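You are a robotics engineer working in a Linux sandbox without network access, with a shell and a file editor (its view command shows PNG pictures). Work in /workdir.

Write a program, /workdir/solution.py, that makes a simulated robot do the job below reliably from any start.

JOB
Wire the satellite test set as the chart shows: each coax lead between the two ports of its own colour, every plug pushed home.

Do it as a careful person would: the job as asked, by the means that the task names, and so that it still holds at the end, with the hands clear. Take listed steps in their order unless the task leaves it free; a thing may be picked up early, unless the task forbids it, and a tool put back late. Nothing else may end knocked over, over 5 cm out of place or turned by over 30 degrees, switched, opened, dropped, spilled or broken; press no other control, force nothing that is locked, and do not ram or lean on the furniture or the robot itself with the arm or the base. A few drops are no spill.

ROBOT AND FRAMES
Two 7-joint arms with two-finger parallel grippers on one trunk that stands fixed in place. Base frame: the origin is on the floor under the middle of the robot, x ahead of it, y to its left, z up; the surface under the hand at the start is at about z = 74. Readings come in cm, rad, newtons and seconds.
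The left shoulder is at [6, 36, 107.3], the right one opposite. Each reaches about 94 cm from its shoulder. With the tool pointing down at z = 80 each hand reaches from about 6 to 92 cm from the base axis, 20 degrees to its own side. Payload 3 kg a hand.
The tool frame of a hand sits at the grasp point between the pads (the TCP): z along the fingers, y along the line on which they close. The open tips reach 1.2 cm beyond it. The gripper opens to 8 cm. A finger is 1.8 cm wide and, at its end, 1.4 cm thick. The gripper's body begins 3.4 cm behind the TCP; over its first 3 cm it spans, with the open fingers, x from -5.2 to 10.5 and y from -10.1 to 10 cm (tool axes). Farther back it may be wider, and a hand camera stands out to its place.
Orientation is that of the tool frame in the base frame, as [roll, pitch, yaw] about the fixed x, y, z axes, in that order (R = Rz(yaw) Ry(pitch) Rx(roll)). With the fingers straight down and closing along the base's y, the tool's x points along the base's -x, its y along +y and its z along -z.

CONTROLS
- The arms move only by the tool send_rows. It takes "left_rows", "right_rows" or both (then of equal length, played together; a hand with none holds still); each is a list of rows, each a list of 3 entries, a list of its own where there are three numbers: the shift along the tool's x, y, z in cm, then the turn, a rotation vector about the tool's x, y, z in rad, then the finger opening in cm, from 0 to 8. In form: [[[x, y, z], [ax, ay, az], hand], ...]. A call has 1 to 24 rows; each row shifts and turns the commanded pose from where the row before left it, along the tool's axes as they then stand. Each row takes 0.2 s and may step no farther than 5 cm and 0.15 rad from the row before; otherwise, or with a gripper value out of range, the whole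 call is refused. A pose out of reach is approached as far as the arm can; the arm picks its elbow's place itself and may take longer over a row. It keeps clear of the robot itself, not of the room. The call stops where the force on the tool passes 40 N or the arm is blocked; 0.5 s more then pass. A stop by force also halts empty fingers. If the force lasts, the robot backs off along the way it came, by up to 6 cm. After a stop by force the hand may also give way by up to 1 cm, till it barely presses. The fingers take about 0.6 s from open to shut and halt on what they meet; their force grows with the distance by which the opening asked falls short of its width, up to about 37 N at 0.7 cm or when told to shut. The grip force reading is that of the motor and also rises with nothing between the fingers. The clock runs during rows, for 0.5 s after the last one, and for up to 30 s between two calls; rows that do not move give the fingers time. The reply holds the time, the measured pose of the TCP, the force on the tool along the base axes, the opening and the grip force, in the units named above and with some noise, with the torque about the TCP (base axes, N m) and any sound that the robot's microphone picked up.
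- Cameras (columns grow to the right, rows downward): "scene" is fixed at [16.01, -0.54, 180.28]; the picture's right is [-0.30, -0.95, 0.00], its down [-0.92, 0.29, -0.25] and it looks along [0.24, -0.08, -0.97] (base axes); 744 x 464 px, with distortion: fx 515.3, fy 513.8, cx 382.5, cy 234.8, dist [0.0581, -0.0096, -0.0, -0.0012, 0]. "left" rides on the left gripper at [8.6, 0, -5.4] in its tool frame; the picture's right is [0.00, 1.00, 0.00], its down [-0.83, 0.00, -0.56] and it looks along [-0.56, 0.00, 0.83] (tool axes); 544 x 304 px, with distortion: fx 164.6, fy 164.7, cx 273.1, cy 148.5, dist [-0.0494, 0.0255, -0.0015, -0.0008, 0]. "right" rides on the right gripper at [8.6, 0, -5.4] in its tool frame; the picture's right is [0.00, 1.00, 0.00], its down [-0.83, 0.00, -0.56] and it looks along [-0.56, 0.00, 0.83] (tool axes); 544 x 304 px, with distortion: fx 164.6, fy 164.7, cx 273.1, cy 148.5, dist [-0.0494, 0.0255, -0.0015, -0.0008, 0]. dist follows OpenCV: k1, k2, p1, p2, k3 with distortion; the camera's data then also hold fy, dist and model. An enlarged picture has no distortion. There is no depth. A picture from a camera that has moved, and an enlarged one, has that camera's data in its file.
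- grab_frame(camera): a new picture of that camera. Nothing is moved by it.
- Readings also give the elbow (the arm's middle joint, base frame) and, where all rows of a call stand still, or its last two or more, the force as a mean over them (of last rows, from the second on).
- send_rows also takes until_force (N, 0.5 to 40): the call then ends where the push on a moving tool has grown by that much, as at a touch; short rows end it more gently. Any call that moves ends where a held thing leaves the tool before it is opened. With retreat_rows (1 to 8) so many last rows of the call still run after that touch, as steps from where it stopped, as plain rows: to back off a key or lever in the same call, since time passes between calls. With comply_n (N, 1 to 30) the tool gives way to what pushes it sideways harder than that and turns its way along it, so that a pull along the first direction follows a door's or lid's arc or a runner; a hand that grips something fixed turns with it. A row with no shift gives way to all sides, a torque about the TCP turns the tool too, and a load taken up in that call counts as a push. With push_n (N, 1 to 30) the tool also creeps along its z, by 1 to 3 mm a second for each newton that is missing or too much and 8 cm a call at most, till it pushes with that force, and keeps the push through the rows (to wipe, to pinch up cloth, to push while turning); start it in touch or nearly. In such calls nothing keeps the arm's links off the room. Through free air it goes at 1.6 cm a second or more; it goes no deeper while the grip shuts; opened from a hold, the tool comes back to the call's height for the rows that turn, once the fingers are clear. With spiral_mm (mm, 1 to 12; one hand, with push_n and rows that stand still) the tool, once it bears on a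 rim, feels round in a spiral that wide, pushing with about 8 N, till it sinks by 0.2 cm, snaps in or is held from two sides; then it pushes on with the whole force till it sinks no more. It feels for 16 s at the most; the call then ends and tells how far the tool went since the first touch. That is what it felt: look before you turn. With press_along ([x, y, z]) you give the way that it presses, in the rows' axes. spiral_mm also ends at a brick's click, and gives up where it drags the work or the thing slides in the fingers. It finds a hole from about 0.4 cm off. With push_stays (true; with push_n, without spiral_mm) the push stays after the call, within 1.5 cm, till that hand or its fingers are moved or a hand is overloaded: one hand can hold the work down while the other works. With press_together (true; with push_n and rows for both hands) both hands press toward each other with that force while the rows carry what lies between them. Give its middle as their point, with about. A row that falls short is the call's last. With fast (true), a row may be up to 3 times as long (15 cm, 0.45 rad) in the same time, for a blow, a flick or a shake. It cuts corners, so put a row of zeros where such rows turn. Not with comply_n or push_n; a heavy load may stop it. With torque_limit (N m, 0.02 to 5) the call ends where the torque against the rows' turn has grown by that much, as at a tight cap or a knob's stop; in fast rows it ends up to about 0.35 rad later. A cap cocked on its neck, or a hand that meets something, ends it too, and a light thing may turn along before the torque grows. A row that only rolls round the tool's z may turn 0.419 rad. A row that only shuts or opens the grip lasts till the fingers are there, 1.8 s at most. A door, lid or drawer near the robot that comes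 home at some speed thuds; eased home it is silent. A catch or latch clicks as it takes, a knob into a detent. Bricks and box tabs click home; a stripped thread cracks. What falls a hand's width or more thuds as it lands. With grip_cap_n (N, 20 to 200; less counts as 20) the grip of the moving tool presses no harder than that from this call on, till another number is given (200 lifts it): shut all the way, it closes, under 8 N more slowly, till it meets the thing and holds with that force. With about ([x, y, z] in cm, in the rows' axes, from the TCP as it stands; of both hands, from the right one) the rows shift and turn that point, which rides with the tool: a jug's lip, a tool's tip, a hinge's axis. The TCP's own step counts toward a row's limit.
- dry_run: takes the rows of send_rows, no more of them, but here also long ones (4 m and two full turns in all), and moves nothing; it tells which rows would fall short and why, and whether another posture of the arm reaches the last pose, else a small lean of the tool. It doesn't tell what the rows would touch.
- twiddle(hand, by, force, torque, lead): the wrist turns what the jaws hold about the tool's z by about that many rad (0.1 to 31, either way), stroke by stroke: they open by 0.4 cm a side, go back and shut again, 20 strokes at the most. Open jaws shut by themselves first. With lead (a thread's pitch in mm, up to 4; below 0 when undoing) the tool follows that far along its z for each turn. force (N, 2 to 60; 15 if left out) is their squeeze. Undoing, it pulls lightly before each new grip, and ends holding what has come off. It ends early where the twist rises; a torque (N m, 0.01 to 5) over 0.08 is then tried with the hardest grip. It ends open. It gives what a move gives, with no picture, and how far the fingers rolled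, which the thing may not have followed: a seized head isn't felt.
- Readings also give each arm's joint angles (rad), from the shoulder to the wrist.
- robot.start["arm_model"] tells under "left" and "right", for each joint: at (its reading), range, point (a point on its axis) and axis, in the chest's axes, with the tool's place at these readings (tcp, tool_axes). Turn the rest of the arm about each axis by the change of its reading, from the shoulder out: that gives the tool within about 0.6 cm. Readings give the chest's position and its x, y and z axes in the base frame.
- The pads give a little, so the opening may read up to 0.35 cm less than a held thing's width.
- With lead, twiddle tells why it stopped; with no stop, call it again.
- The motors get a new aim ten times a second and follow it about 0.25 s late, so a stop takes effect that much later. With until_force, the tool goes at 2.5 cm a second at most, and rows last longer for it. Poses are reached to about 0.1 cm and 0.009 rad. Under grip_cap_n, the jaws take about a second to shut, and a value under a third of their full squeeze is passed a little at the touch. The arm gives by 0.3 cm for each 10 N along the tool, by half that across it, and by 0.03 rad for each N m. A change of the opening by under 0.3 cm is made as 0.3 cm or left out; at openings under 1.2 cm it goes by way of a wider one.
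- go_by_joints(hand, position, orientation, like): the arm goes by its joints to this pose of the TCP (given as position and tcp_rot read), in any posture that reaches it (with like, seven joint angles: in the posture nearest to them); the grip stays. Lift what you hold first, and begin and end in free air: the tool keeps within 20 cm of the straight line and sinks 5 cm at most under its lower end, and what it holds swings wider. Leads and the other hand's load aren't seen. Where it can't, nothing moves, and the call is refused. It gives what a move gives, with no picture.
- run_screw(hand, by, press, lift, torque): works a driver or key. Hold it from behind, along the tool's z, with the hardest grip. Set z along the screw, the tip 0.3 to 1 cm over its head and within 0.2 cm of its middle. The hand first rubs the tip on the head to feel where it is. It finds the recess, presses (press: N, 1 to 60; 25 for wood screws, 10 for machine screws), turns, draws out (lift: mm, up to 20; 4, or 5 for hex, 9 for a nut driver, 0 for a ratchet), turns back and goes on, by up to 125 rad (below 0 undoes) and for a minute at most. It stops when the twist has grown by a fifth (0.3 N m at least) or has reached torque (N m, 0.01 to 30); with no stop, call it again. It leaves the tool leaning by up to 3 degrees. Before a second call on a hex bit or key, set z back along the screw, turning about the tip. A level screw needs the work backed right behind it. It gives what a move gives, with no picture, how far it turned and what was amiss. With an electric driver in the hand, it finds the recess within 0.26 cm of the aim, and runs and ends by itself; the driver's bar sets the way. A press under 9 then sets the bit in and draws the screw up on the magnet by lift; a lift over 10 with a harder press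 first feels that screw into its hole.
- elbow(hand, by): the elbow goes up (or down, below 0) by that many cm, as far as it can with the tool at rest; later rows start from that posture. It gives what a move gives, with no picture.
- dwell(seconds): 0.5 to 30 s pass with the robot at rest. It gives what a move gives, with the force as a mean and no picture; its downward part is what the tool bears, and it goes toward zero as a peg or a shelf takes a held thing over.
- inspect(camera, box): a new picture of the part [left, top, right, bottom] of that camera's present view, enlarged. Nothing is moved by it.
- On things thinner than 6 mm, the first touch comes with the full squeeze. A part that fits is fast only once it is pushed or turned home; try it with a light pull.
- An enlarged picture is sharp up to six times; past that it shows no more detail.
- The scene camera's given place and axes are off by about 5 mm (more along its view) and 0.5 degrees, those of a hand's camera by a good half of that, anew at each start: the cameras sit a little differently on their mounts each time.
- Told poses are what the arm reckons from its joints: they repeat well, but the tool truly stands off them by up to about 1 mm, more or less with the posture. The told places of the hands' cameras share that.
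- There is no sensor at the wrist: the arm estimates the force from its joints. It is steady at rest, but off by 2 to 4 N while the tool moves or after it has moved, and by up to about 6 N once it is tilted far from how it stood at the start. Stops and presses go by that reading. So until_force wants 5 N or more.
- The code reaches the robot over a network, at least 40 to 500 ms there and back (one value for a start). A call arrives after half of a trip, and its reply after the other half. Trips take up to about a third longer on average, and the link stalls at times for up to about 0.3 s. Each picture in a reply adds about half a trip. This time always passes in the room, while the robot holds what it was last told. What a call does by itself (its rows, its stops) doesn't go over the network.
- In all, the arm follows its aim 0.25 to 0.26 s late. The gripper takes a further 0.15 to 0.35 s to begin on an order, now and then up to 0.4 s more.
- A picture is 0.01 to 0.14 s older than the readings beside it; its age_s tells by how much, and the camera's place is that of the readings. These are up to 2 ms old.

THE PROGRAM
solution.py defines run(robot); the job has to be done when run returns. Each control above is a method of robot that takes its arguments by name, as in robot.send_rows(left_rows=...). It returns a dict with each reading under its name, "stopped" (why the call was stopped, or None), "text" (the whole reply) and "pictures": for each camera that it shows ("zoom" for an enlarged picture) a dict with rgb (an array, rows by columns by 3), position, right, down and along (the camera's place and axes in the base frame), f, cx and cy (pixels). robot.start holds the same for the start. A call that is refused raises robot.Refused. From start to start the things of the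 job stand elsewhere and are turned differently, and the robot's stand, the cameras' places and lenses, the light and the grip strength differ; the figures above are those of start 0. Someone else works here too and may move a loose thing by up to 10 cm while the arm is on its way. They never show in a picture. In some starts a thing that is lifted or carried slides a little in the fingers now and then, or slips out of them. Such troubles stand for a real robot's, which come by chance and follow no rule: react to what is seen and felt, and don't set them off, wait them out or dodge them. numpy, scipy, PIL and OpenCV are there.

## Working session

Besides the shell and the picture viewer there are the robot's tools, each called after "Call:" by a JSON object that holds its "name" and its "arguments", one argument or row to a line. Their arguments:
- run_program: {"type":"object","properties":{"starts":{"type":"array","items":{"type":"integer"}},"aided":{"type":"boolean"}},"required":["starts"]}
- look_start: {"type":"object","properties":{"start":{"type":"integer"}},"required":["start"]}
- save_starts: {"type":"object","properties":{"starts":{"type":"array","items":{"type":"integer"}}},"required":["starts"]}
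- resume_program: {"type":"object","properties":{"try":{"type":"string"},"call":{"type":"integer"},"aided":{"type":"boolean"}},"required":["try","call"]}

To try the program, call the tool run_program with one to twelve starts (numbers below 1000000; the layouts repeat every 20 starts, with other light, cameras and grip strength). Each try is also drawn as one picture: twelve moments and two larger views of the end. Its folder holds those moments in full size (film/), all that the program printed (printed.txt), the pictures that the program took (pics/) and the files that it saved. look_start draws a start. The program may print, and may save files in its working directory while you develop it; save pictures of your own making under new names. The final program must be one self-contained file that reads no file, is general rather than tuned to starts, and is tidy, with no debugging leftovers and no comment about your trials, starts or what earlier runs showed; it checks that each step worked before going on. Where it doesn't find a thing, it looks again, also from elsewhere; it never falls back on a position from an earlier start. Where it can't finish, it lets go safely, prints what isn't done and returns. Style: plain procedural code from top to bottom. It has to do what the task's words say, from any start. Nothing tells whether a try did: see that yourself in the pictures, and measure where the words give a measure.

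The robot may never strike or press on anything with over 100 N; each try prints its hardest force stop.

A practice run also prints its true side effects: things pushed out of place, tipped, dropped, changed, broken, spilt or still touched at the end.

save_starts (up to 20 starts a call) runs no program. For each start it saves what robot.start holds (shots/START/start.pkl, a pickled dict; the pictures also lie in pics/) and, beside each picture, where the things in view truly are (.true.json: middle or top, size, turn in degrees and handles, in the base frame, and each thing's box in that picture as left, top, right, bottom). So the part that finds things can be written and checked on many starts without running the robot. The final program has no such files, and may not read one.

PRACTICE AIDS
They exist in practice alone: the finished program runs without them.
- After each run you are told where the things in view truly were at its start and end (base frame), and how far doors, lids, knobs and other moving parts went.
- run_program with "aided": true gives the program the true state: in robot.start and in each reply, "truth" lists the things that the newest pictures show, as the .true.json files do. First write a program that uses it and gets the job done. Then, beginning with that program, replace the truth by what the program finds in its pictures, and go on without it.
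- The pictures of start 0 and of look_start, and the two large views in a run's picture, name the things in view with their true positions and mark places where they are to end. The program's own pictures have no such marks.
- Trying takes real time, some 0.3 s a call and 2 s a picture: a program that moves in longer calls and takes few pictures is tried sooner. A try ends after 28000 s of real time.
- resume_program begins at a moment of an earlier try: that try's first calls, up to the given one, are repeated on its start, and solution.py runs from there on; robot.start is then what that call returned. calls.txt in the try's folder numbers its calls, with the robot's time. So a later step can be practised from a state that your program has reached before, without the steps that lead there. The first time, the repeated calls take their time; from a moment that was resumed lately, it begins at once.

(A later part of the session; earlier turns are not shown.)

Call:
{"name": "run_program", "arguments": {
  "starts": [43,44,45,46,48,49]
}}

```text
start 43: the program ran to its end; ended at 584 s after 229 calls; force stops 2, the hardest at 40 N; side effects: sat yellow lead b is still touched; sat yellow lead is still touched; picture: runs/027_start43/film.png
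truly, at the start (base frame, cm): black coax lead middle [69.3, 38.4, 74.3]; black coax plug middle [64.1, 28.5, 74.7], turned -15.0 degrees; black coax plug middle [68.8, 27.3, 74.7], turned -15.0 degrees; green coax lead middle [38.6, 35.1, 74.3]; green coax plug middle [38.9, 24.0, 74.7], turned 14.0 degrees; green coax plug middle [43.6, 25.2, 74.7], turned 14.0 degrees; red coax lead middle [51.9, 40.1, 74.3]; red coax plug middle [53.6, 29.1, 74.7], turned 21.0 degrees; red coax plug middle [58.0, 30.8, 74.7], turned 21.0 degrees; yellow coax lead middle [71.0, -35.6, 74.3]; yellow coax plug middle [67.9, -24.9, 74.7], turned 4.0 degrees; yellow coax plug middle [72.7, -24.6, 74.7], turned 4.0 degrees; white coax lead middle [53.3, -37.9, 74.3]; white coax plug middle [52.9, -26.8, 74.7], turned -10.0 degrees; white coax plug middle [57.6, -27.6, 74.7], turned -10.0 degrees
truly, at the end (base frame, cm): black coax lead middle [69.3, 38.4, 74.3]; black coax plug middle [64.1, 28.5, 74.7], turned -15.0 degrees; black coax plug middle [68.8, 27.3, 74.7], turned -15.0 degrees; green coax lead middle [38.6, 35.1, 74.3]; green coax plug middle [38.9, 24.0, 74.7], turned 14.0 degrees; green coax plug middle [43.6, 25.2, 74.7], turned 14.0 degrees; red coax lead middle [51.9, 40.1, 74.3]; red coax plug middle [53.6, 29.1, 74.7], turned 21.0 degrees; red coax plug middle [58.0, 30.8, 74.7], turned 21.0 degrees; yellow coax lead middle [57.4, 35.6, 119.7]; yellow coax plug middle [59.6, 36.7, 101.0], turned -59.0 degrees; yellow coax plug middle [55.2, 32.9, 130.2], turned -1.0 degrees; white coax lead middle [53.3, -37.9, 74.3]; white coax plug middle [52.9, -26.8, 74.7], turned -10.0 degrees; white coax plug middle [57.6, -27.6, 74.7], turned -10.0 degrees
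[28 63s] SETBACK yellow the plug in the right hand could not be pushed home
[75 179s] SETBACK yellow the fingers missed the hanging plug
[120 289s] SETBACK yellow the fingers missed the hanging plug
[131 315s] SETBACK yellow the left hand has no clear way to [ 49.9  27.  106. ]
[181 432s] SETBACK yellow the fingers missed the hanging plug
[229 584s] SETBACK yellow the fingers missed the hanging plug
[229 584s] END the fingers missed the hanging plug
[229 584s] home 0 real 1174 Fri Dec 25 16:48:51 2026

start 44: the program ran to its end; ended at 762 s after 357 calls; force stops 2, the hardest at 40 N; side effects: sat yellow lead b is still touched; sat yellow lead is still touched; picture: runs/027_start44/film.png
truly, at the start (base frame, cm): black coax lead middle [68.1, 27.5, 74.3]; black coax plug middle [68.1, 16.3, 74.7], turned 12.0 degrees; black coax plug middle [72.8, 17.4, 74.7], turned 12.0 degrees; green coax lead middle [42.2, 27.4, 74.3]; green coax plug middle [43.6, 16.3, 74.7], turned 20.0 degrees; green coax plug middle [48.2, 17.9, 74.7], turned 20.0 degrees; red coax lead middle [59.5, 30.9, 74.3]; red coax plug middle [54.7, 20.8, 74.7], turned -13.0 degrees; red coax plug middle [59.4, 19.7, 74.7], turned -13.0 degrees; yellow coax lead middle [64.3, -48.8, 74.3]; yellow coax plug middle [61.3, -38.0, 74.7], turned 3.0 degrees; yellow coax plug middle [66.1, -37.8, 74.7], turned 3.0 degrees; white coax lead middle [56.8, -48.1, 74.3]; white coax plug middle [50.4, -39.1, 74.7], turned 23.0 degrees; white coax plug middle [54.8, -37.2, 74.7], turned 23.0 degrees; wiring chart middle [85.6, -21.8, 87.3], turned -101.0 degrees
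truly, at the end (base frame, cm): black coax lead middle [68.1, 27.5, 74.3]; black coax plug middle [68.1, 16.3, 74.7], turned 13.0 degrees; black coax plug middle [72.8, 17.4, 74.7], turned 12.0 degrees; green coax lead middle [42.5, 27.1, 74.3]; green coax plug middle [43.7, 16.3, 74.7], turned 21.0 degrees; green coax plug middle [48.9, 17.4, 74.7], turned 22.0 degrees; red coax lead middle [65.7, -3.4, 81.4]; red coax plug middle [58.2, 1.3, 81.5], turned 82.0 degrees; red coax plug middle [64.7, -12.1, 79.1], turned -72.0 degrees; yellow coax lead middle [57.8, 24.5, 119.7]; yellow coax plug middle [60.1, 25.6, 101.0], turned -73.0 degrees; yellow coax plug middle [55.2, 22.7, 129.9], turned -37.0 degrees; white coax lead middle [56.8, -48.1, 74.3]; white coax plug middle [50.4, -39.1, 74.7], turned 23.0 degrees; white coax plug middle [54.8, -37.2, 74.7], turned 23.0 degrees
[28 58s] SETBACK yellow the plug in the right hand could not be pushed home
[50 110s] SETBACK yellow the right hand was held up (None)
[89 191s] SETBACK yellow the fingers missed the hanging plug
[107 228s] SETBACK yellow the right hand was held up (None)
[146 309s] SETBACK yellow the fingers missed the hanging plug
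[164 343s] SETBACK yellow the right hand was held up (None)
[175 365s] SETBACK red the left hand has no clear way to [ 49.8  17.  106. ]
[178 368s] REGROUP SETBACK the left hand has no clear way to [ 49.8  17.  106. ]
[181 372s] REGROUP SETBACK the left hand has no clear way to [ 49.8  17.  106. ]
[181 372s] SETBACK red the left hand has no clear way to [ 49.8  17.  106. ]
[209 430s] SETBACK red the plug in the left hand could not be pushed home
[227 466s] SETBACK red the plug in the right hand could not be pushed home
[314 648s] SETBACK yellow the fingers missed the hanging plug
[357 762s] SETBACK yellow the fingers missed the hanging plug
[357 762s] END the fingers missed the hanging plug
[357 762s] home 2 real 1679 Fri Dec 25 16:57:18 2026

start 45: the program ran to its end; ended at 572 s after 313 calls; force stops 0; side effects: none; picture: runs/027_start45/film.png
truly, at the start (base frame, cm): black coax lead middle [70.5, 39.4, 74.3]; black coax plug middle [66.1, 29.1, 74.7], turned -10.0 degrees; black coax plug middle [70.9, 28.2, 74.7], turned -10.0 degrees; green coax lead middle [44.5, 43.3, 74.3]; green coax plug middle [43.4, 32.2, 74.7], turned 7.0 degrees; green coax plug middle [48.1, 32.7, 74.7], turned 7.0 degrees; red coax lead middle [62.0, 40.3, 74.3]; red coax plug middle [55.8, 31.0, 74.7], turned -22.0 degrees; red coax plug middle [60.2, 29.3, 74.7], turned -22.0 degrees; yellow coax lead middle [63.8, -33.5, 74.3]; yellow coax plug middle [67.4, -22.9, 74.7], turned -31.0 degrees; yellow coax plug middle [71.5, -25.4, 74.7], turned -31.0 degrees; white coax lead middle [49.7, -31.3, 74.3]; white coax plug middle [49.1, -20.2, 74.7], turned -10.0 degrees; white coax plug middle [53.9, -21.0, 74.7], turned -10.0 degrees; wiring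 chart middle [87.4, 10.0, 87.3], turned -95.0 degrees
truly, at the end (base frame, cm): black coax lead middle [70.5, 39.4, 74.3]; black coax plug middle [66.1, 29.1, 74.7], turned -10.0 degrees; black coax plug middle [70.9, 28.2, 74.7], turned -10.0 degrees; green coax lead middle [44.5, 43.3, 74.3]; green coax plug middle [43.4, 32.2, 74.7], turned 7.0 degrees; green coax plug middle [48.1, 32.7, 74.7], turned 7.0 degrees; red coax lead middle [51.4, 13.9, 79.7]; red coax plug middle [57.0, 15.2, 80.9], turned 10.0 degrees; red coax plug middle [56.6, 20.0, 81.5], turned 28.0 degrees; yellow coax lead middle [57.2, 4.8, 81.1]; yellow coax plug middle [54.6, 16.2, 81.6], turned -46.0 degrees; yellow coax plug middle [64.7, -4.3, 79.1], turned 168.0 degrees; white coax lead middle [49.7, -31.3, 74.3]; white coax plug middle [49.1, -20.2, 74.7], turned -10.0 degrees; white coax plug middle [53.9, -21.0, 74.7], turned -10.0 degrees; wiring chart middle [87.4, 10.0, 87.3], turned -95.0 degrees
[28 59s] SETBACK yellow the plug in the right hand could not be pushed home
[47 102s] SETBACK yellow the plug in the left hand could not be pushed home
[107 224s] SETBACK red the plug in the left hand could not be pushed home
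[125 265s] SETBACK red the plug in the right hand could not be pushed home
[156 316s] SETBACK red the hanging plug did not come to rest
[185 359s] SETBACK red the hanging plug did not come to rest
[196 383s] SETBACK red the left hand has no clear way to [ 49.8  31.8 106. ]
[199 387s] REGROUP SETBACK the left hand has no clear way to [ 49.8  31.8 106. ]
[204 395s] REGROUP SETBACK the left arm did not move (it found no way there; nothing moved)
[223 425s] SETBACK red the plug is no longer where it was seen
[241 452s] SETBACK red the fingers came down on something
[260 483s] SETBACK red the plug is no longer where it was seen
[297 550s] SETBACK red the plug is no longer where it was seen
[309 572s] SETBACK red the plug is no longer where it was seen
[309 572s] END the plug is no longer where it was seen
[309 572s] home 2 real 1317 Fri Dec 25 16:50:50 2026

start 46: the program ran to its end; ended at 297 s after 145 calls; force stops 1, the hardest at 45 N; side effects: none; picture: runs/027_start46/film.png
truly, at the start (base frame, cm): black coax lead middle [64.2, 25.1, 74.3]; black coax plug middle [64.3, 13.9, 74.7], turned 13.0 degrees; black coax plug middle [69.0, 15.0, 74.7], turned 13.0 degrees; green coax lead middle [46.1, 30.8, 74.3]; green coax plug middle [43.8, 19.9, 74.7], turned 0.0 degrees; green coax plug middle [48.6, 20.0, 74.7], turned 0.0 degrees; red coax lead middle [55.4, 26.6, 74.3]; red coax plug middle [53.2, 15.6, 74.7], turned 1.0 degrees; red coax plug middle [58.0, 15.7, 74.7], turned 1.0 degrees; yellow coax lead middle [61.5, -50.7, 74.3]; yellow coax plug middle [58.4, -40.0, 74.7], turned 3.0 degrees; yellow coax plug middle [63.2, -39.8, 74.7], turned 3.0 degrees; white coax lead middle [47.7, -47.8, 74.3]; white coax plug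 middle [46.6, -36.7, 74.7], turned -7.0 degrees; white coax plug middle [51.4, -37.3, 74.7], turned -7.0 degrees
truly, at the end (base frame, cm): black coax lead middle [64.2, 25.1, 74.3]; black coax plug middle [64.3, 13.9, 74.7], turned 13.0 degrees; black coax plug middle [69.0, 15.0, 74.7], turned 13.0 degrees; green coax lead middle [46.1, 30.8, 74.3]; green coax plug middle [43.8, 19.9, 74.7], turned 0.0 degrees; green coax plug middle [48.6, 20.0, 74.7], turned 0.0 degrees; red coax lead middle [55.4, 26.6, 74.3]; red coax plug middle [53.3, 15.6, 74.7], turned 1.0 degrees; red coax plug middle [58.0, 15.7, 74.7], turned 1.0 degrees; yellow coax lead middle [55.9, 11.8, 76.5]; yellow coax plug middle [52.1, 19.7, 75.0], turned -54.0 degrees; yellow coax plug middle [55.2, 11.2, 74.7], turned -110.0 degrees; white coax lead middle [47.7, -47.8, 74.3]; white coax plug middle [46.6, -36.7, 74.7], turned -7.0 degrees; white coax plug middle [51.4, -37.3, 74.7], turned -7.0 degrees
[28 62s] SETBACK yellow the plug in the right hand could not be pushed home
[46 102s] SETBACK yellow the plug in the left hand could not be pushed home
[67 149s] SETBACK yellow the right hand has no clear way to [ 64.3 -19.8  85.9]
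[70 154s] SETBACK yellow the right hand has no clear way to [ 64.2 -19.8  85.9]
[73 158s] SETBACK yellow the right hand has no clear way to [ 64.2 -19.8  85.9]
[113 252s] SETBACK yellow the plug in the right hand could not be pushed home
[117 258s] REGROUP SETBACK the left hand has no clear way to [ 49.6  17.  106. ]
[120 262s] SETBACK red the left hand has no clear way to [ 49.6  17.  106. ]
[126 271s] REGROUP SETBACK the left hand has no clear way to [ 49.6  17.  106. ]
[132 280s] REGROUP SETBACK the left hand has no clear way to [ 49.6  17.  106. ]
[132 280s] SETBACK red the left hand has no clear way to [ 49.6  17.  106. ]
[138 288s] REGROUP SETBACK the left hand has no clear way to [ 49.6  17.  106. ]
[138 288s] SETBACK red the left hand has no clear way to [ 49.6  17.  106. ]
[144 296s] REGROUP SETBACK the left hand has no clear way to [ 49.6  17.  106. ]
[144 296s] SETBACK red the left hand has no clear way to [ 49.6  17.  106. ]
[144 296s] END the left hand has no clear way to [ 49.6  17.  106. ]
[144 296s] home 0 real 621 Fri Dec 25 16:39:15 2026

start 48: the program ran to its end; ended at 369 s after 180 calls; force stops 0; side effects: none; picture: runs/027_start48/film.png
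truly, at the start (base frame, cm): black coax lead middle [70.7, 41.0, 74.3]; black coax plug middle [66.4, 30.7, 74.7], turned -11.0 degrees; black coax plug middle [71.1, 29.8, 74.7], turned -11.0 degrees; green coax lead middle [34.3, 39.0, 74.3]; green coax plug middle [36.1, 28.0, 74.7], turned 22.0 degrees; green coax plug middle [40.6, 29.8, 74.7], turned 22.0 degrees; red coax lead middle [52.6, 43.0, 74.3]; red coax plug middle [52.5, 31.9, 74.7], turned 12.0 degrees; red coax plug middle [57.2, 32.8, 74.7], turned 12.0 degrees; yellow coax lead middle [59.3, -35.8, 74.3]; yellow coax plug middle [57.7, -24.8, 74.7], turned -4.0 degrees; yellow coax plug middle [62.5, -25.2, 74.7], turned -4.0 degrees; white coax lead middle [43.1, -36.4, 74.3]; white coax plug middle [45.6, -25.5, 74.7], turned -25.0 degrees; white coax plug middle [50.0, -27.6, 74.7], turned -25.0 degrees; wiring chart middle [80.4, -3.9, 87.3], turned -101.0 degrees
truly, at the end (base frame, cm): black coax lead middle [70.7, 41.0, 74.3]; black coax plug middle [66.4, 30.7, 74.7], turned -11.0 degrees; black coax plug middle [71.1, 29.8, 74.7], turned -11.0 degrees; green coax lead middle [34.3, 39.0, 74.3]; green coax plug middle [36.1, 28.0, 74.7], turned 22.0 degrees; green coax plug middle [40.6, 29.8, 74.7], turned 22.0 degrees; red coax lead middle [51.5, 7.7, 82.6]; red coax plug middle [59.7, 2.9, 79.1], turned -38.0 degrees; red coax plug middle [53.2, 16.3, 81.5], turned 134.0 degrees; yellow coax lead middle [51.3, 4.6, 81.4]; yellow coax plug middle [49.5, 16.2, 81.5], turned -54.0 degrees; yellow coax plug middle [59.7, -4.3, 79.1], turned 172.0 degrees; white coax lead middle [43.1, -36.4, 74.3]; white coax plug middle [45.6, -25.5, 74.7], turned -25.0 degrees; white coax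 plug middle [50.0, -27.6, 74.7], turned -25.0 degrees
[28 62s] SETBACK yellow the plug in the right hand could not be pushed home
[46 102s] SETBACK yellow the plug in the left hand could not be pushed home
[72 157s] push right MISSED lean 240.0 shoulder-aim [-0.03 -0.09  1.05] ahead/aside of found [0.28 0.02] F [-2.6, 0.1, 0
[109 236s] SETBACK red the plug in the left hand could not be pushed home
[127 277s] SETBACK red the plug in the right hand could not be pushed home
[154 329s] push right MISSED lean 225.0 shoulder-aim [0.   0.05 1.09] ahead/aside of found [ 0.15 -0.03] F [-1.0, 1.2, 0.
[156 333s] push right STUCK lean 225.0 shoulder-aim [-0.01  0.02  0.28] ahead/aside of found [ 0.37 -0.02] F [0.9, 2.6, 0
[179 366s] home 4 real 832 Fri Dec 25 16:42:46 2026

start 49: the program ran to its end; ended at 999 s after 439 calls; force stops 0; side effects: none; picture: runs/027_start49/film.png
truly, at the start (base frame, cm): black coax lead middle [64.9, 48.8, 74.3]; black coax plug middle [58.7, 39.6, 74.7], turned -21.0 degrees; black coax plug middle [63.2, 37.8, 74.7], turned -21.0 degrees; green coax lead middle [36.4, 49.4, 74.3]; green coax plug middle [36.0, 38.3, 74.7], turned 10.0 degrees; green coax plug middle [40.7, 39.2, 74.7], turned 10.0 degrees; red coax lead middle [53.4, 49.0, 74.3]; red coax plug middle [46.4, 40.3, 74.7], turned -26.0 degrees; red coax plug middle [50.7, 38.1, 74.7], turned -26.0 degrees; yellow coax lead middle [52.6, -24.9, 74.3]; yellow coax plug middle [55.1, -14.1, 74.7], turned -26.0 degrees; yellow coax plug middle [59.5, -16.2, 74.7], turned -26.0 degrees; white coax lead middle [47.5, -31.0, 74.4]; white coax plug middle [42.5, -21.0, 74.7], turned 14.0 degrees; white coax plug middle [47.2, -19.9, 74.7], turned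 7.0 degrees; wiring chart middle [78.3, 7.2, 87.3], turned -98.0 degrees
truly, at the end (base frame, cm): black coax lead middle [64.9, 48.8, 74.3]; black coax plug middle [58.7, 39.6, 74.7], turned -21.0 degrees; black coax plug middle [63.2, 37.8, 74.7], turned -21.0 degrees; green coax lead middle [36.4, 49.4, 74.3]; green coax plug middle [36.0, 38.3, 74.7], turned 10.0 degrees; green coax plug middle [40.7, 39.2, 74.7], turned 10.0 degrees; red coax lead middle [47.7, 14.3, 80.3]; red coax plug middle [54.7, 7.9, 79.1], turned -116.0 degrees; red coax plug middle [48.2, 21.3, 81.5], turned 173.0 degrees; yellow coax lead middle [46.3, 9.7, 81.4]; yellow coax plug middle [44.6, 21.3, 81.5], turned -88.0 degrees; yellow coax plug middle [54.7, 0.7, 79.1], turned 128.0 degrees; white coax lead middle [47.7, -30.9, 74.3]; white coax plug middle [42.5, -21.0, 74.7], turned 14.0 degrees; white coax plug middle [47.3, -19.9, 74.7], turned 14.0 degrees
[28 62s] SETBACK yellow the plug in the right hand could not be pushed home
[46 100s] SETBACK yellow the plug in the left hand could not be pushed home
[106 227s] SETBACK red the plug in the left hand could not be pushed home
[137 277s] SETBACK red the hanging plug did not come to rest
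[166 324s] SETBACK red the hanging plug did not come to rest
[195 379s] SETBACK red the plug is no longer where it was seen
[260 541s] SETBACK red the hanging plug was not seen
[303 666s] SETBACK red the fingers missed the hanging plug
[324 714s] SETBACK red the fingers came down on something
[335 739s] SETBACK red the fingers came down on something
[373 860s] SETBACK red the plug in the right hand could not be pushed home
[393 913s] SETBACK red the plug in the left hand could not be pushed home
[407 944s]     WIDTH right 1.39 -> 1.33 in send_rows None
[436 998s] home 4 real 2430 Fri Dec 25 17:09:24 2026
```

```bash
cd /workdir && sed -n '/SETBACK yellow the plug in the right/,$p' runs/027_start43/log.txt | cut -c1-170 | head -50; echo ------; sed -n '/SETBACK yellow the plug in the right/,$p' runs/027_start44/log.txt | cut -c1-170 | head -32
```

```text
[28 63s] SETBACK yellow the plug in the right hand could not be pushed home
[39 87s] hang yellow [ 58.43  30.06 101.84] off [1.56 0.05 1.63] tilt 44.2 az -148 q 0.51 
[41 94s] hang yellow [ 59.36  31.83 101.65] off [ 0.93  1.76 -0.19] tilt 37.8 az -156 q 0.64 
[43 96s] hang yellow [ 58.42  29.94 101.73] off [-0.94 -1.89  0.08] tilt 45.3 az -147 q 0.52 
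[43 96s] tri [ 58.59  30.25 101.83] tilt 41.5 az -152 
[46 102s]     TIGHT send_rows right link 9 5.1 gap 24.0 room 0.01 [ 0.33  1.52  1.11  1.15 -0.76 -0.56 -0.51]
[47 104s]     TIGHT send_rows right link 9 5.1 gap 24.0 room 0.01 [ 0.33  1.52  1.11  1.15 -0.76 -0.56 -0.51]
[48 106s]     TIGHT send_rows right link 9 10.2 gap 24.7 room -0.00 [ 0.06  1.69  1.45  1.59 -0.49 -0.57 -1.2 ]
[48 107s] straightened 245.0 35.36200040907063
[51 116s] hang yellow [ 58.36  30.47 101.49] off [1.49 0.45 1.28] tilt 39.7 az -147 q 0.53 
[53 121s] hang yellow [ 58.47  30.47 101.47] off [ 0.12  0.   -0.02] tilt 39.8 az -147 q 0.66 
[55 124s] hang yellow [ 58.42  30.41 101.42] off [-0.05 -0.06 -0.05] tilt 40.0 az -147 q 0.55 
[55 124s] tri [ 58.49  30.54 101.46] tilt 39.9 az -147 
[58 129s]     TIGHT send_rows right link 9 4.3 gap 24.5 room 0.01 [ 0.36  1.53  1.08  1.09 -0.82 -0.56 -0.43]
[59 132s]     TIGHT send_rows right link 9 4.3 gap 24.5 room 0.00 [ 0.36  1.52  1.07  1.1  -0.8  -0.57 -0.45]
[60 133s]     TIGHT send_rows right link 9 9.3 gap 25.0 room -0.00 [ 0.07  1.69  1.43  1.57 -0.53 -0.57 -1.15]
[60 135s] straightened 245.0 35.39972289929483
[63 144s] hang yellow [ 61.35  35.72 102.86] off [4.47 5.71 2.64] tilt 24.5 az -165 q 0.6 
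[65 154s] hang yellow [ 61.23  35.47 102.78] off [4.36 5.46 2.57] tilt 24.8 az -163 q 0.56 
[67 165s] hang yellow [ 59.98  32.87 100.88] off [-1.24 -2.6  -1.91] tilt 17.2 az 116 q 0.6 
[69 168s] hang yellow [ 58.49  30.46 101.11] off [-1.5  -2.41  0.23] tilt 34.7 az -146 q 0.56 
[71 171s] hang yellow [ 58.87  31.16 101.12] off [-0.11  0.01 -0.29] tilt 30.4 az -153 q 0.7 
[73 174s] hang yellow [ 58.51  30.44 101.11] off [-0.37 -0.72 -0.01] tilt 34.7 az -146 q 0.58 
[73 174s] tri [ 58.63  30.67 101.18] tilt 32.6 az -149 
[75 179s] SETBACK yellow the fingers missed the hanging plug
[84 201s] hang yellow [ 58.57  30.64 101.23] off [1.7  0.63 1.02] tilt 33.8 az -147 q 0.59 
[86 207s] hang yellow [ 58.94  31.28 101.12] off [ 0.37  0.64 -0.11] tilt 29.8 az -154 q 0.7 
[88 210s] hang yellow [ 58.47  30.37 101.08] off [-0.47 -0.91 -0.04] tilt 34.9 az -146 q 0.57 
[88 210s] tri [ 58.64  30.69 101.18] tilt 32.3 az -150 
[91 215s]     TIGHT send_rows right link 9 6.9 gap 23.7 room 0.03 [ 0.38  1.3   0.85  1.25 -0.55 -0.54 -0.39]
[92 217s]     TIGHT send_rows right link 9 6.7 gap 23.8 room 0.03 [ 0.38  1.31  0.85  1.24 -0.56 -0.54 -0.39]
[93 218s]     TIGHT send_rows right link 9 13.3 gap 25.1 room -0.00 [ 0.06  1.53  1.38  1.64 -0.18 -0.57 -1.3 ]
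[93 220s] straightened 245.0 27.508773168441998
[96 228s] hang yellow [ 61.15  35.27 102.53] off [4.27 5.25 2.31] tilt 22.5 az -164 q 0.61 
[98 238s] hang yellow [ 61.19  35.3  102.62] off [4.32 5.28 2.41] tilt 19.0 az -178 q 0.6 
[100 247s] hang yellow [ 60.2   33.37 100.75] off [-0.98 -1.93 -1.87] tilt 15.1 az 122 q 0.58 
[102 250s] hang yellow [ 58.63  30.67 100.98] off [-1.57 -2.7   0.23] tilt 32.9 az -145 q 0.59 
[104 253s] hang yellow [ 58.68  30.66 101.07] off [-0.47 -0.79 -0.24] tilt 32.7 az -146 q 0.72 
[106 256s] hang yellow [ 58.64  30.72 101.02] off [-0.04  0.06 -0.05] tilt 32.5 az -146 q 0.61 
[106 256s] tri [ 58.71  30.8  101.05] tilt 32.6 az -146 
[109 261s]     TIGHT send_rows right link 9 6.0 gap 24.0 room 0.01 [ 0.39  1.34  0.86  1.2  -0.6  -0.56 -0.36]
[110 264s]     TIGHT send_rows right link 9 5.9 gap 24.1 room 0.01 [ 0.39  1.34  0.86  1.2  -0.6  -0.56 -0.36]
[111 266s]     TIGHT send_rows right link 9 12.4 gap 25.3 room -0.00 [ 0.06  1.58  1.4   1.62 -0.25 -0.57 -1.28]
[111 267s] straightened 245.0 28.840508059611366
[114 276s] hang yellow [ 60.71  34.32 102.29] off [3.83 4.31 2.08] tilt 17.2 az 176 q 0.62 
[116 280s] hang yellow [ 58.58  30.43 100.9 ] off [-2.12 -3.89 -1.39] tilt 31.3 az -145 q 0.72 
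[118 283s] hang yellow [ 58.54  30.48 100.92] off [-0.04  0.05  0.02] tilt 30.8 az -146 q 0.63 
[118 283s] tri [ 58.55  30.43 100.91] tilt 31.0 az -146 
[120 289s] SETBACK yellow the fingers missed the hanging plug
[127 303s]     TIGHT send_rows left link 10 -4.6 gap 46.2 room 0.70 [-0.04  0.3  -0.28  2.33  1.25  0.81 -2.38]
------
[28 58s] SETBACK yellow the plug in the right hand could not be pushed home
[39 81s] hang yellow [ 60.53  17.22 102.4 ] off [ 3.78 -2.79  2.18] tilt 43.0 az -144 q 0.47 
[41 90s] hang yellow [ 58.3   20.36 101.96] off [1.55 0.34 1.74] tilt 44.8 az -148 q 0.5 
[43 98s] hang yellow [ 58.17  20.1  101.96] off [-0.13 -0.25  0.  ] tilt 46.0 az -146 q 0.65 
[45 100s] hang yellow [ 58.24  20.2  101.89] off [ 0.07  0.1  -0.07] tilt 45.5 az -147 q 0.51 
[45 100s] tri [ 58.28  20.32 101.93] tilt 45.7 az -147 
[48 105s]     TIGHT send_rows right link 9 6.4 gap 24.3 room -0.01 [-0.07  1.72  1.39  1.64 -0.78 -0.58 -0.96]
[49 107s]     TIGHT send_rows right link 9 6.3 gap 24.3 room -0.00 [-0.07  1.72  1.39  1.64 -0.79 -0.57 -0.95]
[50 109s]     TIGHT send_rows right link 9 6.8 gap 24.4 room -0.01 [-0.16  1.73  1.39  1.76 -0.76 -0.57 -1.02]
[50 110s] SETBACK yellow the right hand was held up (None)
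[51 110s]     TIGHT send_rows right link 9 6.8 gap 24.4 room -0.01 [-0.16  1.73  1.39  1.76 -0.76 -0.57 -1.02]
[52 111s]     TIGHT send_rows right link 9 9.8 gap 22.1 room -0.00 [-0.18  1.7   1.43  1.82 -0.65 -0.57 -1.1 ]
[53 112s]     TIGHT send_rows right link 9 10.6 gap 23.9 room -0.01 [-0.36  1.72  1.42  2.05 -0.61 -0.58 -1.2 ]
[59 129s] hang yellow [ 58.53  20.8  101.42] off [1.78 0.79 1.2 ] tilt 38.0 az -145 q 0.56 
[61 134s] hang yellow [ 58.65  21.08 101.53] off [0.12 0.28 0.12] tilt 37.6 az -145 q 0.68 
[63 136s] hang yellow [ 58.64  20.99 101.45] off [-0.01 -0.09 -0.08] tilt 37.7 az -145 q 0.6 
[63 136s] tri [ 58.72  21.21 101.51] tilt 37.6 az -145 
[66 141s]     TIGHT send_rows right link 9 9.1 gap 24.0 room 0.01 [-0.07  1.61  1.36  1.69 -0.53 -0.56 -1.07]
[67 143s]     TIGHT send_rows right link 9 9.0 gap 24.1 room 0.01 [-0.07  1.61  1.36  1.69 -0.54 -0.56 -1.07]
[68 145s]     TIGHT send_rows right link 9 12.0 gap 24.9 room -0.01 [-0.25  1.73  1.47  1.94 -0.36 -0.57 -1.4 ]
[68 146s] straightened 245.0 33.73187401798403
[71 155s] hang yellow [ 59.41  22.56 101.71] off [2.66 2.55 1.49] tilt 30.4 az -147 q 0.6 
[73 160s] hang yellow [ 58.65  21.22 101.34] off [-0.77 -1.34 -0.36] tilt 34.3 az -144 q 0.73 
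[75 163s] hang yellow [ 58.67  21.31 101.3 ] off [ 0.03  0.09 -0.05] tilt 33.7 az -144 q 0.63 
[75 163s] tri [ 58.71  21.37 101.32] tilt 34.0 az -144 
[78 168s]     TIGHT send_rows right link 9 9.9 gap 23.7 room 0.01 [-0.07  1.53  1.32  1.71 -0.44 -0.56 -1.05]
[79 170s]     TIGHT send_rows right link 9 9.8 gap 24.0 room 0.01 [-0.07  1.54  1.32  1.71 -0.45 -0.56 -1.05]
[80 171s]     TIGHT send_rows right link 10 13.9 gap 24.5 room -0.01 [-0.26  1.72  1.52  1.97 -0.17 -0.58 -1.56]
[80 172s] straightened 245.0 30.53637674455449
[83 181s] hang yellow [ 58.63  21.13 101.13] off [1.88 1.12 0.92] tilt 30.4 az -145 q 0.63 
[85 185s] hang yellow [ 58.49  21.02 101.15] off [-0.13 -0.11  0.02] tilt 31.3 az -144 q 0.73 
[87 187s] hang yellow [ 58.6   21.08 101.11] off [ 0.11  0.07 -0.04] tilt 30.9 az -145 q 0.63 
```

```bash
cd /workdir && sed -n '/SETBACK yellow the plug in the left/,$p' runs/027_start46/log.txt | cut -c1-190 | head -44
```

```text
[46 102s] SETBACK yellow the plug in the left hand could not be pushed home
[52 114s] REFUSED go_by_joints it found no way there; nothing moved
[58 131s] hang yellow [ 48.04 -39.73 101.22] off [-2.71  0.28  1.  ] tilt 48.2 az -48 q 0.76 
[60 137s] hang yellow [ 48.01 -39.77 101.18] off [-0.03 -0.04 -0.04] tilt 48.7 az -48 q 0.61 
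[62 141s] hang yellow [ 47.95 -39.54 101.17] off [-0.05  0.23 -0.  ] tilt 49.4 az -50 q 0.76 
[62 141s] tri [ 47.97 -39.62 101.19] tilt 49.1 az -49 
[63 141s]     TIGHT send_rows left link 1 11.0 gap 23.8 room 0.01 [ 0.36  1.69  1.54  1.42 -0.19 -0.56 -1.88]
[64 145s]     TIGHT send_rows left link 1 11.0 gap 23.7 room 0.02 [ 0.36  1.69  1.54  1.42 -0.18 -0.55 -1.88]
[65 148s]     TIGHT send_rows left link 1 9.7 gap 17.7 room -0.00 [ 0.28  1.72  1.64  1.52  0.05 -0.57 -2.15]
[66 149s] grip left angle 43.5 side 0.1 behind 2.04 beside 0.65 y 0.02 w 1.3 roll -2 q 0.64 tilt 47.0 az -51 
[67 149s] grip right angle 46.4 side -0.1 behind 2.20 beside 0.51 y -0.02 w 1.38 roll 18 q 0.58 tilt 5.9 az -131 
[67 149s] SETBACK yellow the right hand has no clear way to [ 64.3 -19.8  85.9]
[68 149s]     TIGHT send_rows left link 1 9.4 gap 16.4 room -0.00 [ 0.26  1.65  1.56  1.55  0.02 -0.57 -2.01]
[69 154s] grip left angle 46.0 side 0.1 behind 2.02 beside 0.55 y 0.01 w 1.3 roll -2 q 0.64 tilt 44.1 az -49 
[70 154s] grip right angle 44.3 side -0.2 behind 2.22 beside 0.59 y 0.01 w 1.38 roll 18 q 0.59 tilt 3.2 az -133 
[70 154s] SETBACK yellow the right hand has no clear way to [ 64.2 -19.8  85.9]
[71 154s]     TIGHT send_rows left link 1 9.1 gap 14.3 room -0.00 [ 0.24  1.56  1.45  1.57 -0.02 -0.57 -1.83]
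[72 158s] grip left angle 46.1 side -0.1 behind 2.08 beside 0.55 y 0.04 w 1.3 roll -2 q 0.62 tilt 42.9 az -49 
[73 158s] grip right angle 44.4 side -0.3 behind 2.16 beside 0.58 y 0.03 w 1.38 roll 18 q 0.57 tilt 2.7 az -125 
[73 158s] SETBACK yellow the right hand has no clear way to [ 64.2 -19.8  85.9]
[74 158s]     TIGHT send_rows left link 1 9.0 gap -1.1 room 0.10 [ 0.25  1.13  1.4   1.53  0.37 -0.47 -1.79]
[74 158s]     TIGHT send_rows right link 11 39.6 gap -1.1 room 0.61 [-0.25 -0.5   0.05  2.42  0.81  0.99 -1.41]
[75 163s]     TIGHT send_rows left link 1 8.9 gap -1.1 room 0.11 [ 0.24  1.16  1.42  1.54  0.34 -0.46 -1.78]
[76 165s]     send_rows left stopped in row 3e is now the measured one heard None F [-3.0, -1.7, -8.7]
[76 165s]     TIGHT send_rows left link 1 8.8 gap -0.7 room 0.12 [ 0.24  1.11  1.41  1.54  0.36 -0.45 -1.76]
[77 166s]     TIGHT send_rows left link 1 5.9 gap 1.4 room 0.04 [ 0.04  1.07  1.52  1.8   0.38 -0.53 -1.75]
[90 195s] found yellow [([56.9, -37.7, 74.7], -25, 0.56)]
[90 195s] plan pick right [ 56.93 -37.68  74.69] -50.0 lean -25 at [ 55.12 -36.82  75.54] width 2.8
[92 206s] lying [ 57.09 -37.48  74.69] -25
[96 213s] picked yellow [('right', 1.38)]
[102 230s] hang yellow [ 45.93 -39.34 102.91] off [-4.82  0.66  2.69] tilt 51.2 az -15 q 0.71 
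[104 235s] hang yellow [ 45.74 -40.82 103.36] off [-0.19 -1.48  0.45] tilt 58.3 az -33 q 0.56 
[106 238s] hang yellow [ 45.75 -39.46 103.04] off [ 0.01  1.36 -0.32] tilt 54.0 az -24 q 0.71 
[108 240s] hang yellow [ 45.89 -39.84 103.11] off [ 0.07  0.65 -0.24] tilt 50.1 az 2 q 0.57 
[110 242s] hang yellow [ 45.8  -39.5  103.01] off [-0.09  0.34 -0.1 ] tilt 50.0 az -15 q 0.71 
[110 242s] tri [ 45.87 -39.83 103.1 ] tilt 49.8 az -6 
[113 248s]     TIGHT send_rows left link 0 -3.1 gap 9.5 room 0.63 [-0.53  0.56  1.2   2.24  0.01  0.06 -0.78]
[113 252s] SETBACK yellow the plug in the right hand could not be pushed home
[114 252s]     TIGHT send_rows left link 0 -4.5 gap 9.4 room 0.96 [-0.94  0.4   1.67  2.07  0.07  0.43 -0.67]
[115 254s]     TIGHT send_rows left link 0 -4.5 gap 9.4 room 0.96 [-0.94  0.4   1.67  2.07  0.07  0.43 -0.67]
[116 256s]     TIGHT send_rows left link 0 -4.9 gap 9.3 room 0.99 [-1.01  0.39  1.75  2.04  0.06  0.5  -0.65]
[117 257s]     TIGHT send_rows left link 0 -8.2 gap 13.1 room 0.88 [-1.26  0.47  1.98  2.06 -0.02  0.59 -0.6 ]
[117 258s] REGROUP SETBACK the left hand has no clear way to [ 49.6  17.  106. ]
[120 262s] SETBACK red the left hand has no clear way to [ 49.6  17.  106. ]
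```

```bash
cd /workdir && sed -n '/SETBACK red the plug in the right/,$p' runs/027_start45/log.txt | cut -c1-150 | grep -v TIGHT | head -16; echo -----; sed -n '/SETBACK red the plug in the left/,$p' runs/027_start49/log.txt | cut -c1-150 | grep -v TIGHT| head -16;  sed -n '/\[166 /,$p' runs/027_start49/log.txt | cut -c1-190 | grep -v TIGHT| head -48 | grep -v "hang red"; grep -h "tri " runs/027_start4[589]/log.txt
```

```text
[125 265s] SETBACK red the plug in the right hand could not be pushed home
[136 289s] hang red [ 56.64  34.6  101.16] off [-0.18 -0.18  0.95] tilt 42.2 az 133 q 0.68 
[138 293s] hang red [ 57.24  35.19 101.45] off [0.6  0.59 0.29] tilt 49.9 az 107 q 0.64 
[140 296s] hang red [ 56.72  34.76 101.18] off [-0.52 -0.44 -0.27] tilt 44.9 az 126 q 0.7 
[142 298s] hang red [ 57.37  35.34 101.4 ] off [ 0.16 -0.09 -0.01] tilt 48.7 az 109 q 0.63 
[144 300s] hang red [ 56.78  34.75 101.21] off [-0.59 -0.59 -0.18] tilt 44.5 az 126 q 0.7 
[146 303s] hang red [ 57.4   35.38 101.4 ] off [0.21 0.08 0.01] tilt 48.9 az 108 q 0.64 
[148 306s] hang red [ 56.76  34.82 101.17] off [-0.64 -0.56 -0.24] tilt 44.6 az 126 q 0.69 
[150 308s] hang red [ 57.35  35.32 101.41] off [ 0.11 -0.12  0.03] tilt 48.7 az 109 q 0.65 
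[152 311s] hang red [ 56.76  34.79 101.18] off [-0.59 -0.53 -0.23] tilt 44.7 az 126 q 0.7 
[154 313s] hang red [ 57.32  35.23 101.45] off [ 0.08 -0.2   0.07] tilt 49.3 az 108 q 0.64 
[156 316s] hang red [ 56.72  34.73 101.2 ] off [-0.59 -0.5  -0.25] tilt 45.1 az 125 q 0.68 
[156 316s] SETBACK red the hanging plug did not come to rest
[165 334s] hang red [ 56.66  34.61 101.17] off [-0.17 -0.17  0.96] tilt 42.9 az 130 q 0.68 
[167 339s] hang red [ 57.3   35.18 101.44] off [0.65 0.56 0.27] tilt 49.9 az 106 q 0.62 
[169 341s] hang red [ 56.73  34.71 101.18] off [-0.57 -0.47 -0.26] tilt 44.7 az 126 q 0.71 
-----
[106 227s] SETBACK red the plug in the left hand could not be pushed home
[113 237s]     posture differs 0.33834934161163266
[117 250s] hang red [ 44.4  -17.98 101.73] off [-2.2   2.02  1.52] tilt 46.0 az -141 q 0.67 
[119 254s] hang red [ 44.86 -18.89 102.04] off [ 0.46 -0.9   0.31] tilt 52.9 az -124 q 0.62 
[121 256s] hang red [ 44.36 -18.16 101.76] off [-0.5   0.73 -0.29] tilt 44.3 az -149 q 0.7 
[123 259s] hang red [ 44.83 -18.9  102.02] off [0.13 0.11 0.02] tilt 52.4 az -124 q 0.61 
[125 261s] hang red [ 44.39 -18.23 101.78] off [-0.44  0.68 -0.24] tilt 45.9 az -144 q 0.7 
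[127 264s] hang red [ 44.87 -18.92 102.02] off [0.19 0.03 0.03] tilt 52.4 az -124 q 0.6 
[129 267s] hang red [ 44.34 -18.16 101.73] off [-0.53  0.76 -0.3 ] tilt 43.9 az -150 q 0.69 
[131 269s] hang red [ 44.84 -18.92 102.03] off [0.15 0.09 0.05] tilt 52.4 az -124 q 0.61 
[133 272s] hang red [ 44.39 -18.23 101.77] off [-0.46  0.69 -0.26] tilt 46.8 az -142 q 0.7 
[135 274s] hang red [ 44.87 -18.96 102.  ] off [0.17 0.06 0.01] tilt 52.1 az -125 q 0.61 
[137 277s] hang red [ 44.4  -18.17 101.65] off [-0.47  0.8  -0.35] tilt 43.8 az -148 q 0.68 
[137 277s] SETBACK red the hanging plug did not come to rest
[142 284s]     posture differs 0.3053303927279194
[146 296s] hang red [ 44.52 -18.4  101.68] off [-2.08  1.6   1.47] tilt 46.7 az -138 q 0.65 
[166 324s] SETBACK red the hanging plug did not come to rest
[177 347s]     send_rows right stopped in row 3e is now the measured one heard None F [0.0, -0.2, -0.1]
[193 367s] found red [([51.1, -5.8, 75.9], 176, 0.37), ([43.6, -13.6, 74.7], 180, 0.31)]
[193 367s] plan pick right [ 43.62 -13.63  74.69] -50.0 lean -168 at [ 45.61 -13.53  75.54] width 3.1999999999999997
[195 379s] SETBACK red the plug is no longer where it was seen
[227 420s] found red [([36.6, -20.6, 74.7], -136, 0.34)]
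[227 420s] plan pick right [ 36.58 -20.58  74.69] -50.0 lean -136 at [ 38.02 -19.18  75.54] width 2.8
[228 420s]     go_by_joints right NoneNone heard thud F [-1.3, -0.7, -1.3]
[229 436s] lying [ 37.58 -20.29  74.69] -126
[233 442s] picked red [('right', 1.33)]
[234 446s] REFUSED go_by_joints it found no way there; nothing moved
[236 450s]     posture differs 0.33834934161163266
[244 472s] tri [ 46.95 -22.6  102.4 ] tilt 35.4 az 98 
[249 482s] straightened 100.0 35.42836358351696
[260 541s] SETBACK red the hanging plug was not seen
[265 569s]     posture differs 0.3023303927279195
[277 595s] tri [ 47.61 -24.3  101.78] tilt 45.8 az 103 
[282 606s] straightened 100.0 45.80537351953341
[289 630s] tri [ 47.5  -24.02 101.23] tilt 39.2 az 103 
[294 642s] straightened 100.0 39.15154210527871
[301 662s] tri [ 47.58 -24.3  100.83] tilt 26.8 az 104 
[303 666s] SETBACK red the fingers missed the hanging plug
[316 693s] seated [54.7   0.58 77.77]
[317 693s] seated [44.54 21.38 80.21]
[320 693s] found red [([48.5, -16.4, 74.7], 106, 0.46)]
[320 693s] plan pick right [ 48.48 -16.37  74.69] -50.0 lean 106 at [ 49.01 -18.3   75.54] width 2.8
[322 710s] lying [ 50.01 -17.56  74.69] 87
[324 712s]     send_rows right stopped in row 4far along as the tool got heard None F [0.1, 0.8, 2.8]
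[324 714s] SETBACK red the fingers came down on something
[25 51s] tri [ 58.9  -26.26 100.39] tilt 2.5 az -113 
[44 93s] tri [ 55.11  34.11 102.09] tilt 47.3 az 138 
[62 134s] tri [ 53.86 -24.43 101.25] tilt 47.3 az -30 
[104 216s] tri [ 58.63  35.   100.39] tilt 4.0 az 88 
[122 256s] tri [ 54.16 -24.45 101.69] tilt 45.5 az -75 
[25 54s] tri [ 53.72 -25.37 100.35] tilt 2.2 az -99 
[43 93s] tri [ 50.74  34.51 102.02] tilt 45.1 az 140 
[62 137s] tri [ 48.78 -24.14 100.54] tilt 36.7 az -37 
[106 228s] tri [ 52.98  33.81 100.36] tilt 2.6 az 75 
[124 268s] tri [ 48.67 -23.88 101.49] tilt 43.3 az -81 
[142 307s] tri [ 52.04  35.42 101.31] tilt 46.0 az 128 
[25 54s] tri [ 48.26 -20.44 100.48] tilt 2.4 az -108 
[43 91s] tri [ 44.84  40.08 102.15] tilt 49.3 az 102 
[61 133s] tri [ 45.3  -19.6  100.74] tilt 39.0 az -82 
[103 219s] tri [ 47.93  39.38 100.08] tilt 2.2 az 136 
[244 472s] tri [ 46.95 -22.6  102.4 ] tilt 35.4 az 98 
[277 595s] tri [ 47.61 -24.3  101.78] tilt 45.8 az 103 
[289 630s] tri [ 47.5  -24.02 101.23] tilt 39.2 az 103 
[301 662s] tri [ 47.58 -24.3  100.83] tilt 26.8 az 104 
[370 850s] tri [ 40.45 -21.37  94.97] tilt 33.5 az 16 
[390 903s] tri [ 49.    41.4  101.86] tilt 44.2 az 86 
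[408 947s] tri [ 44.87 -18.74 102.42] tilt 49.1 az -145 
```

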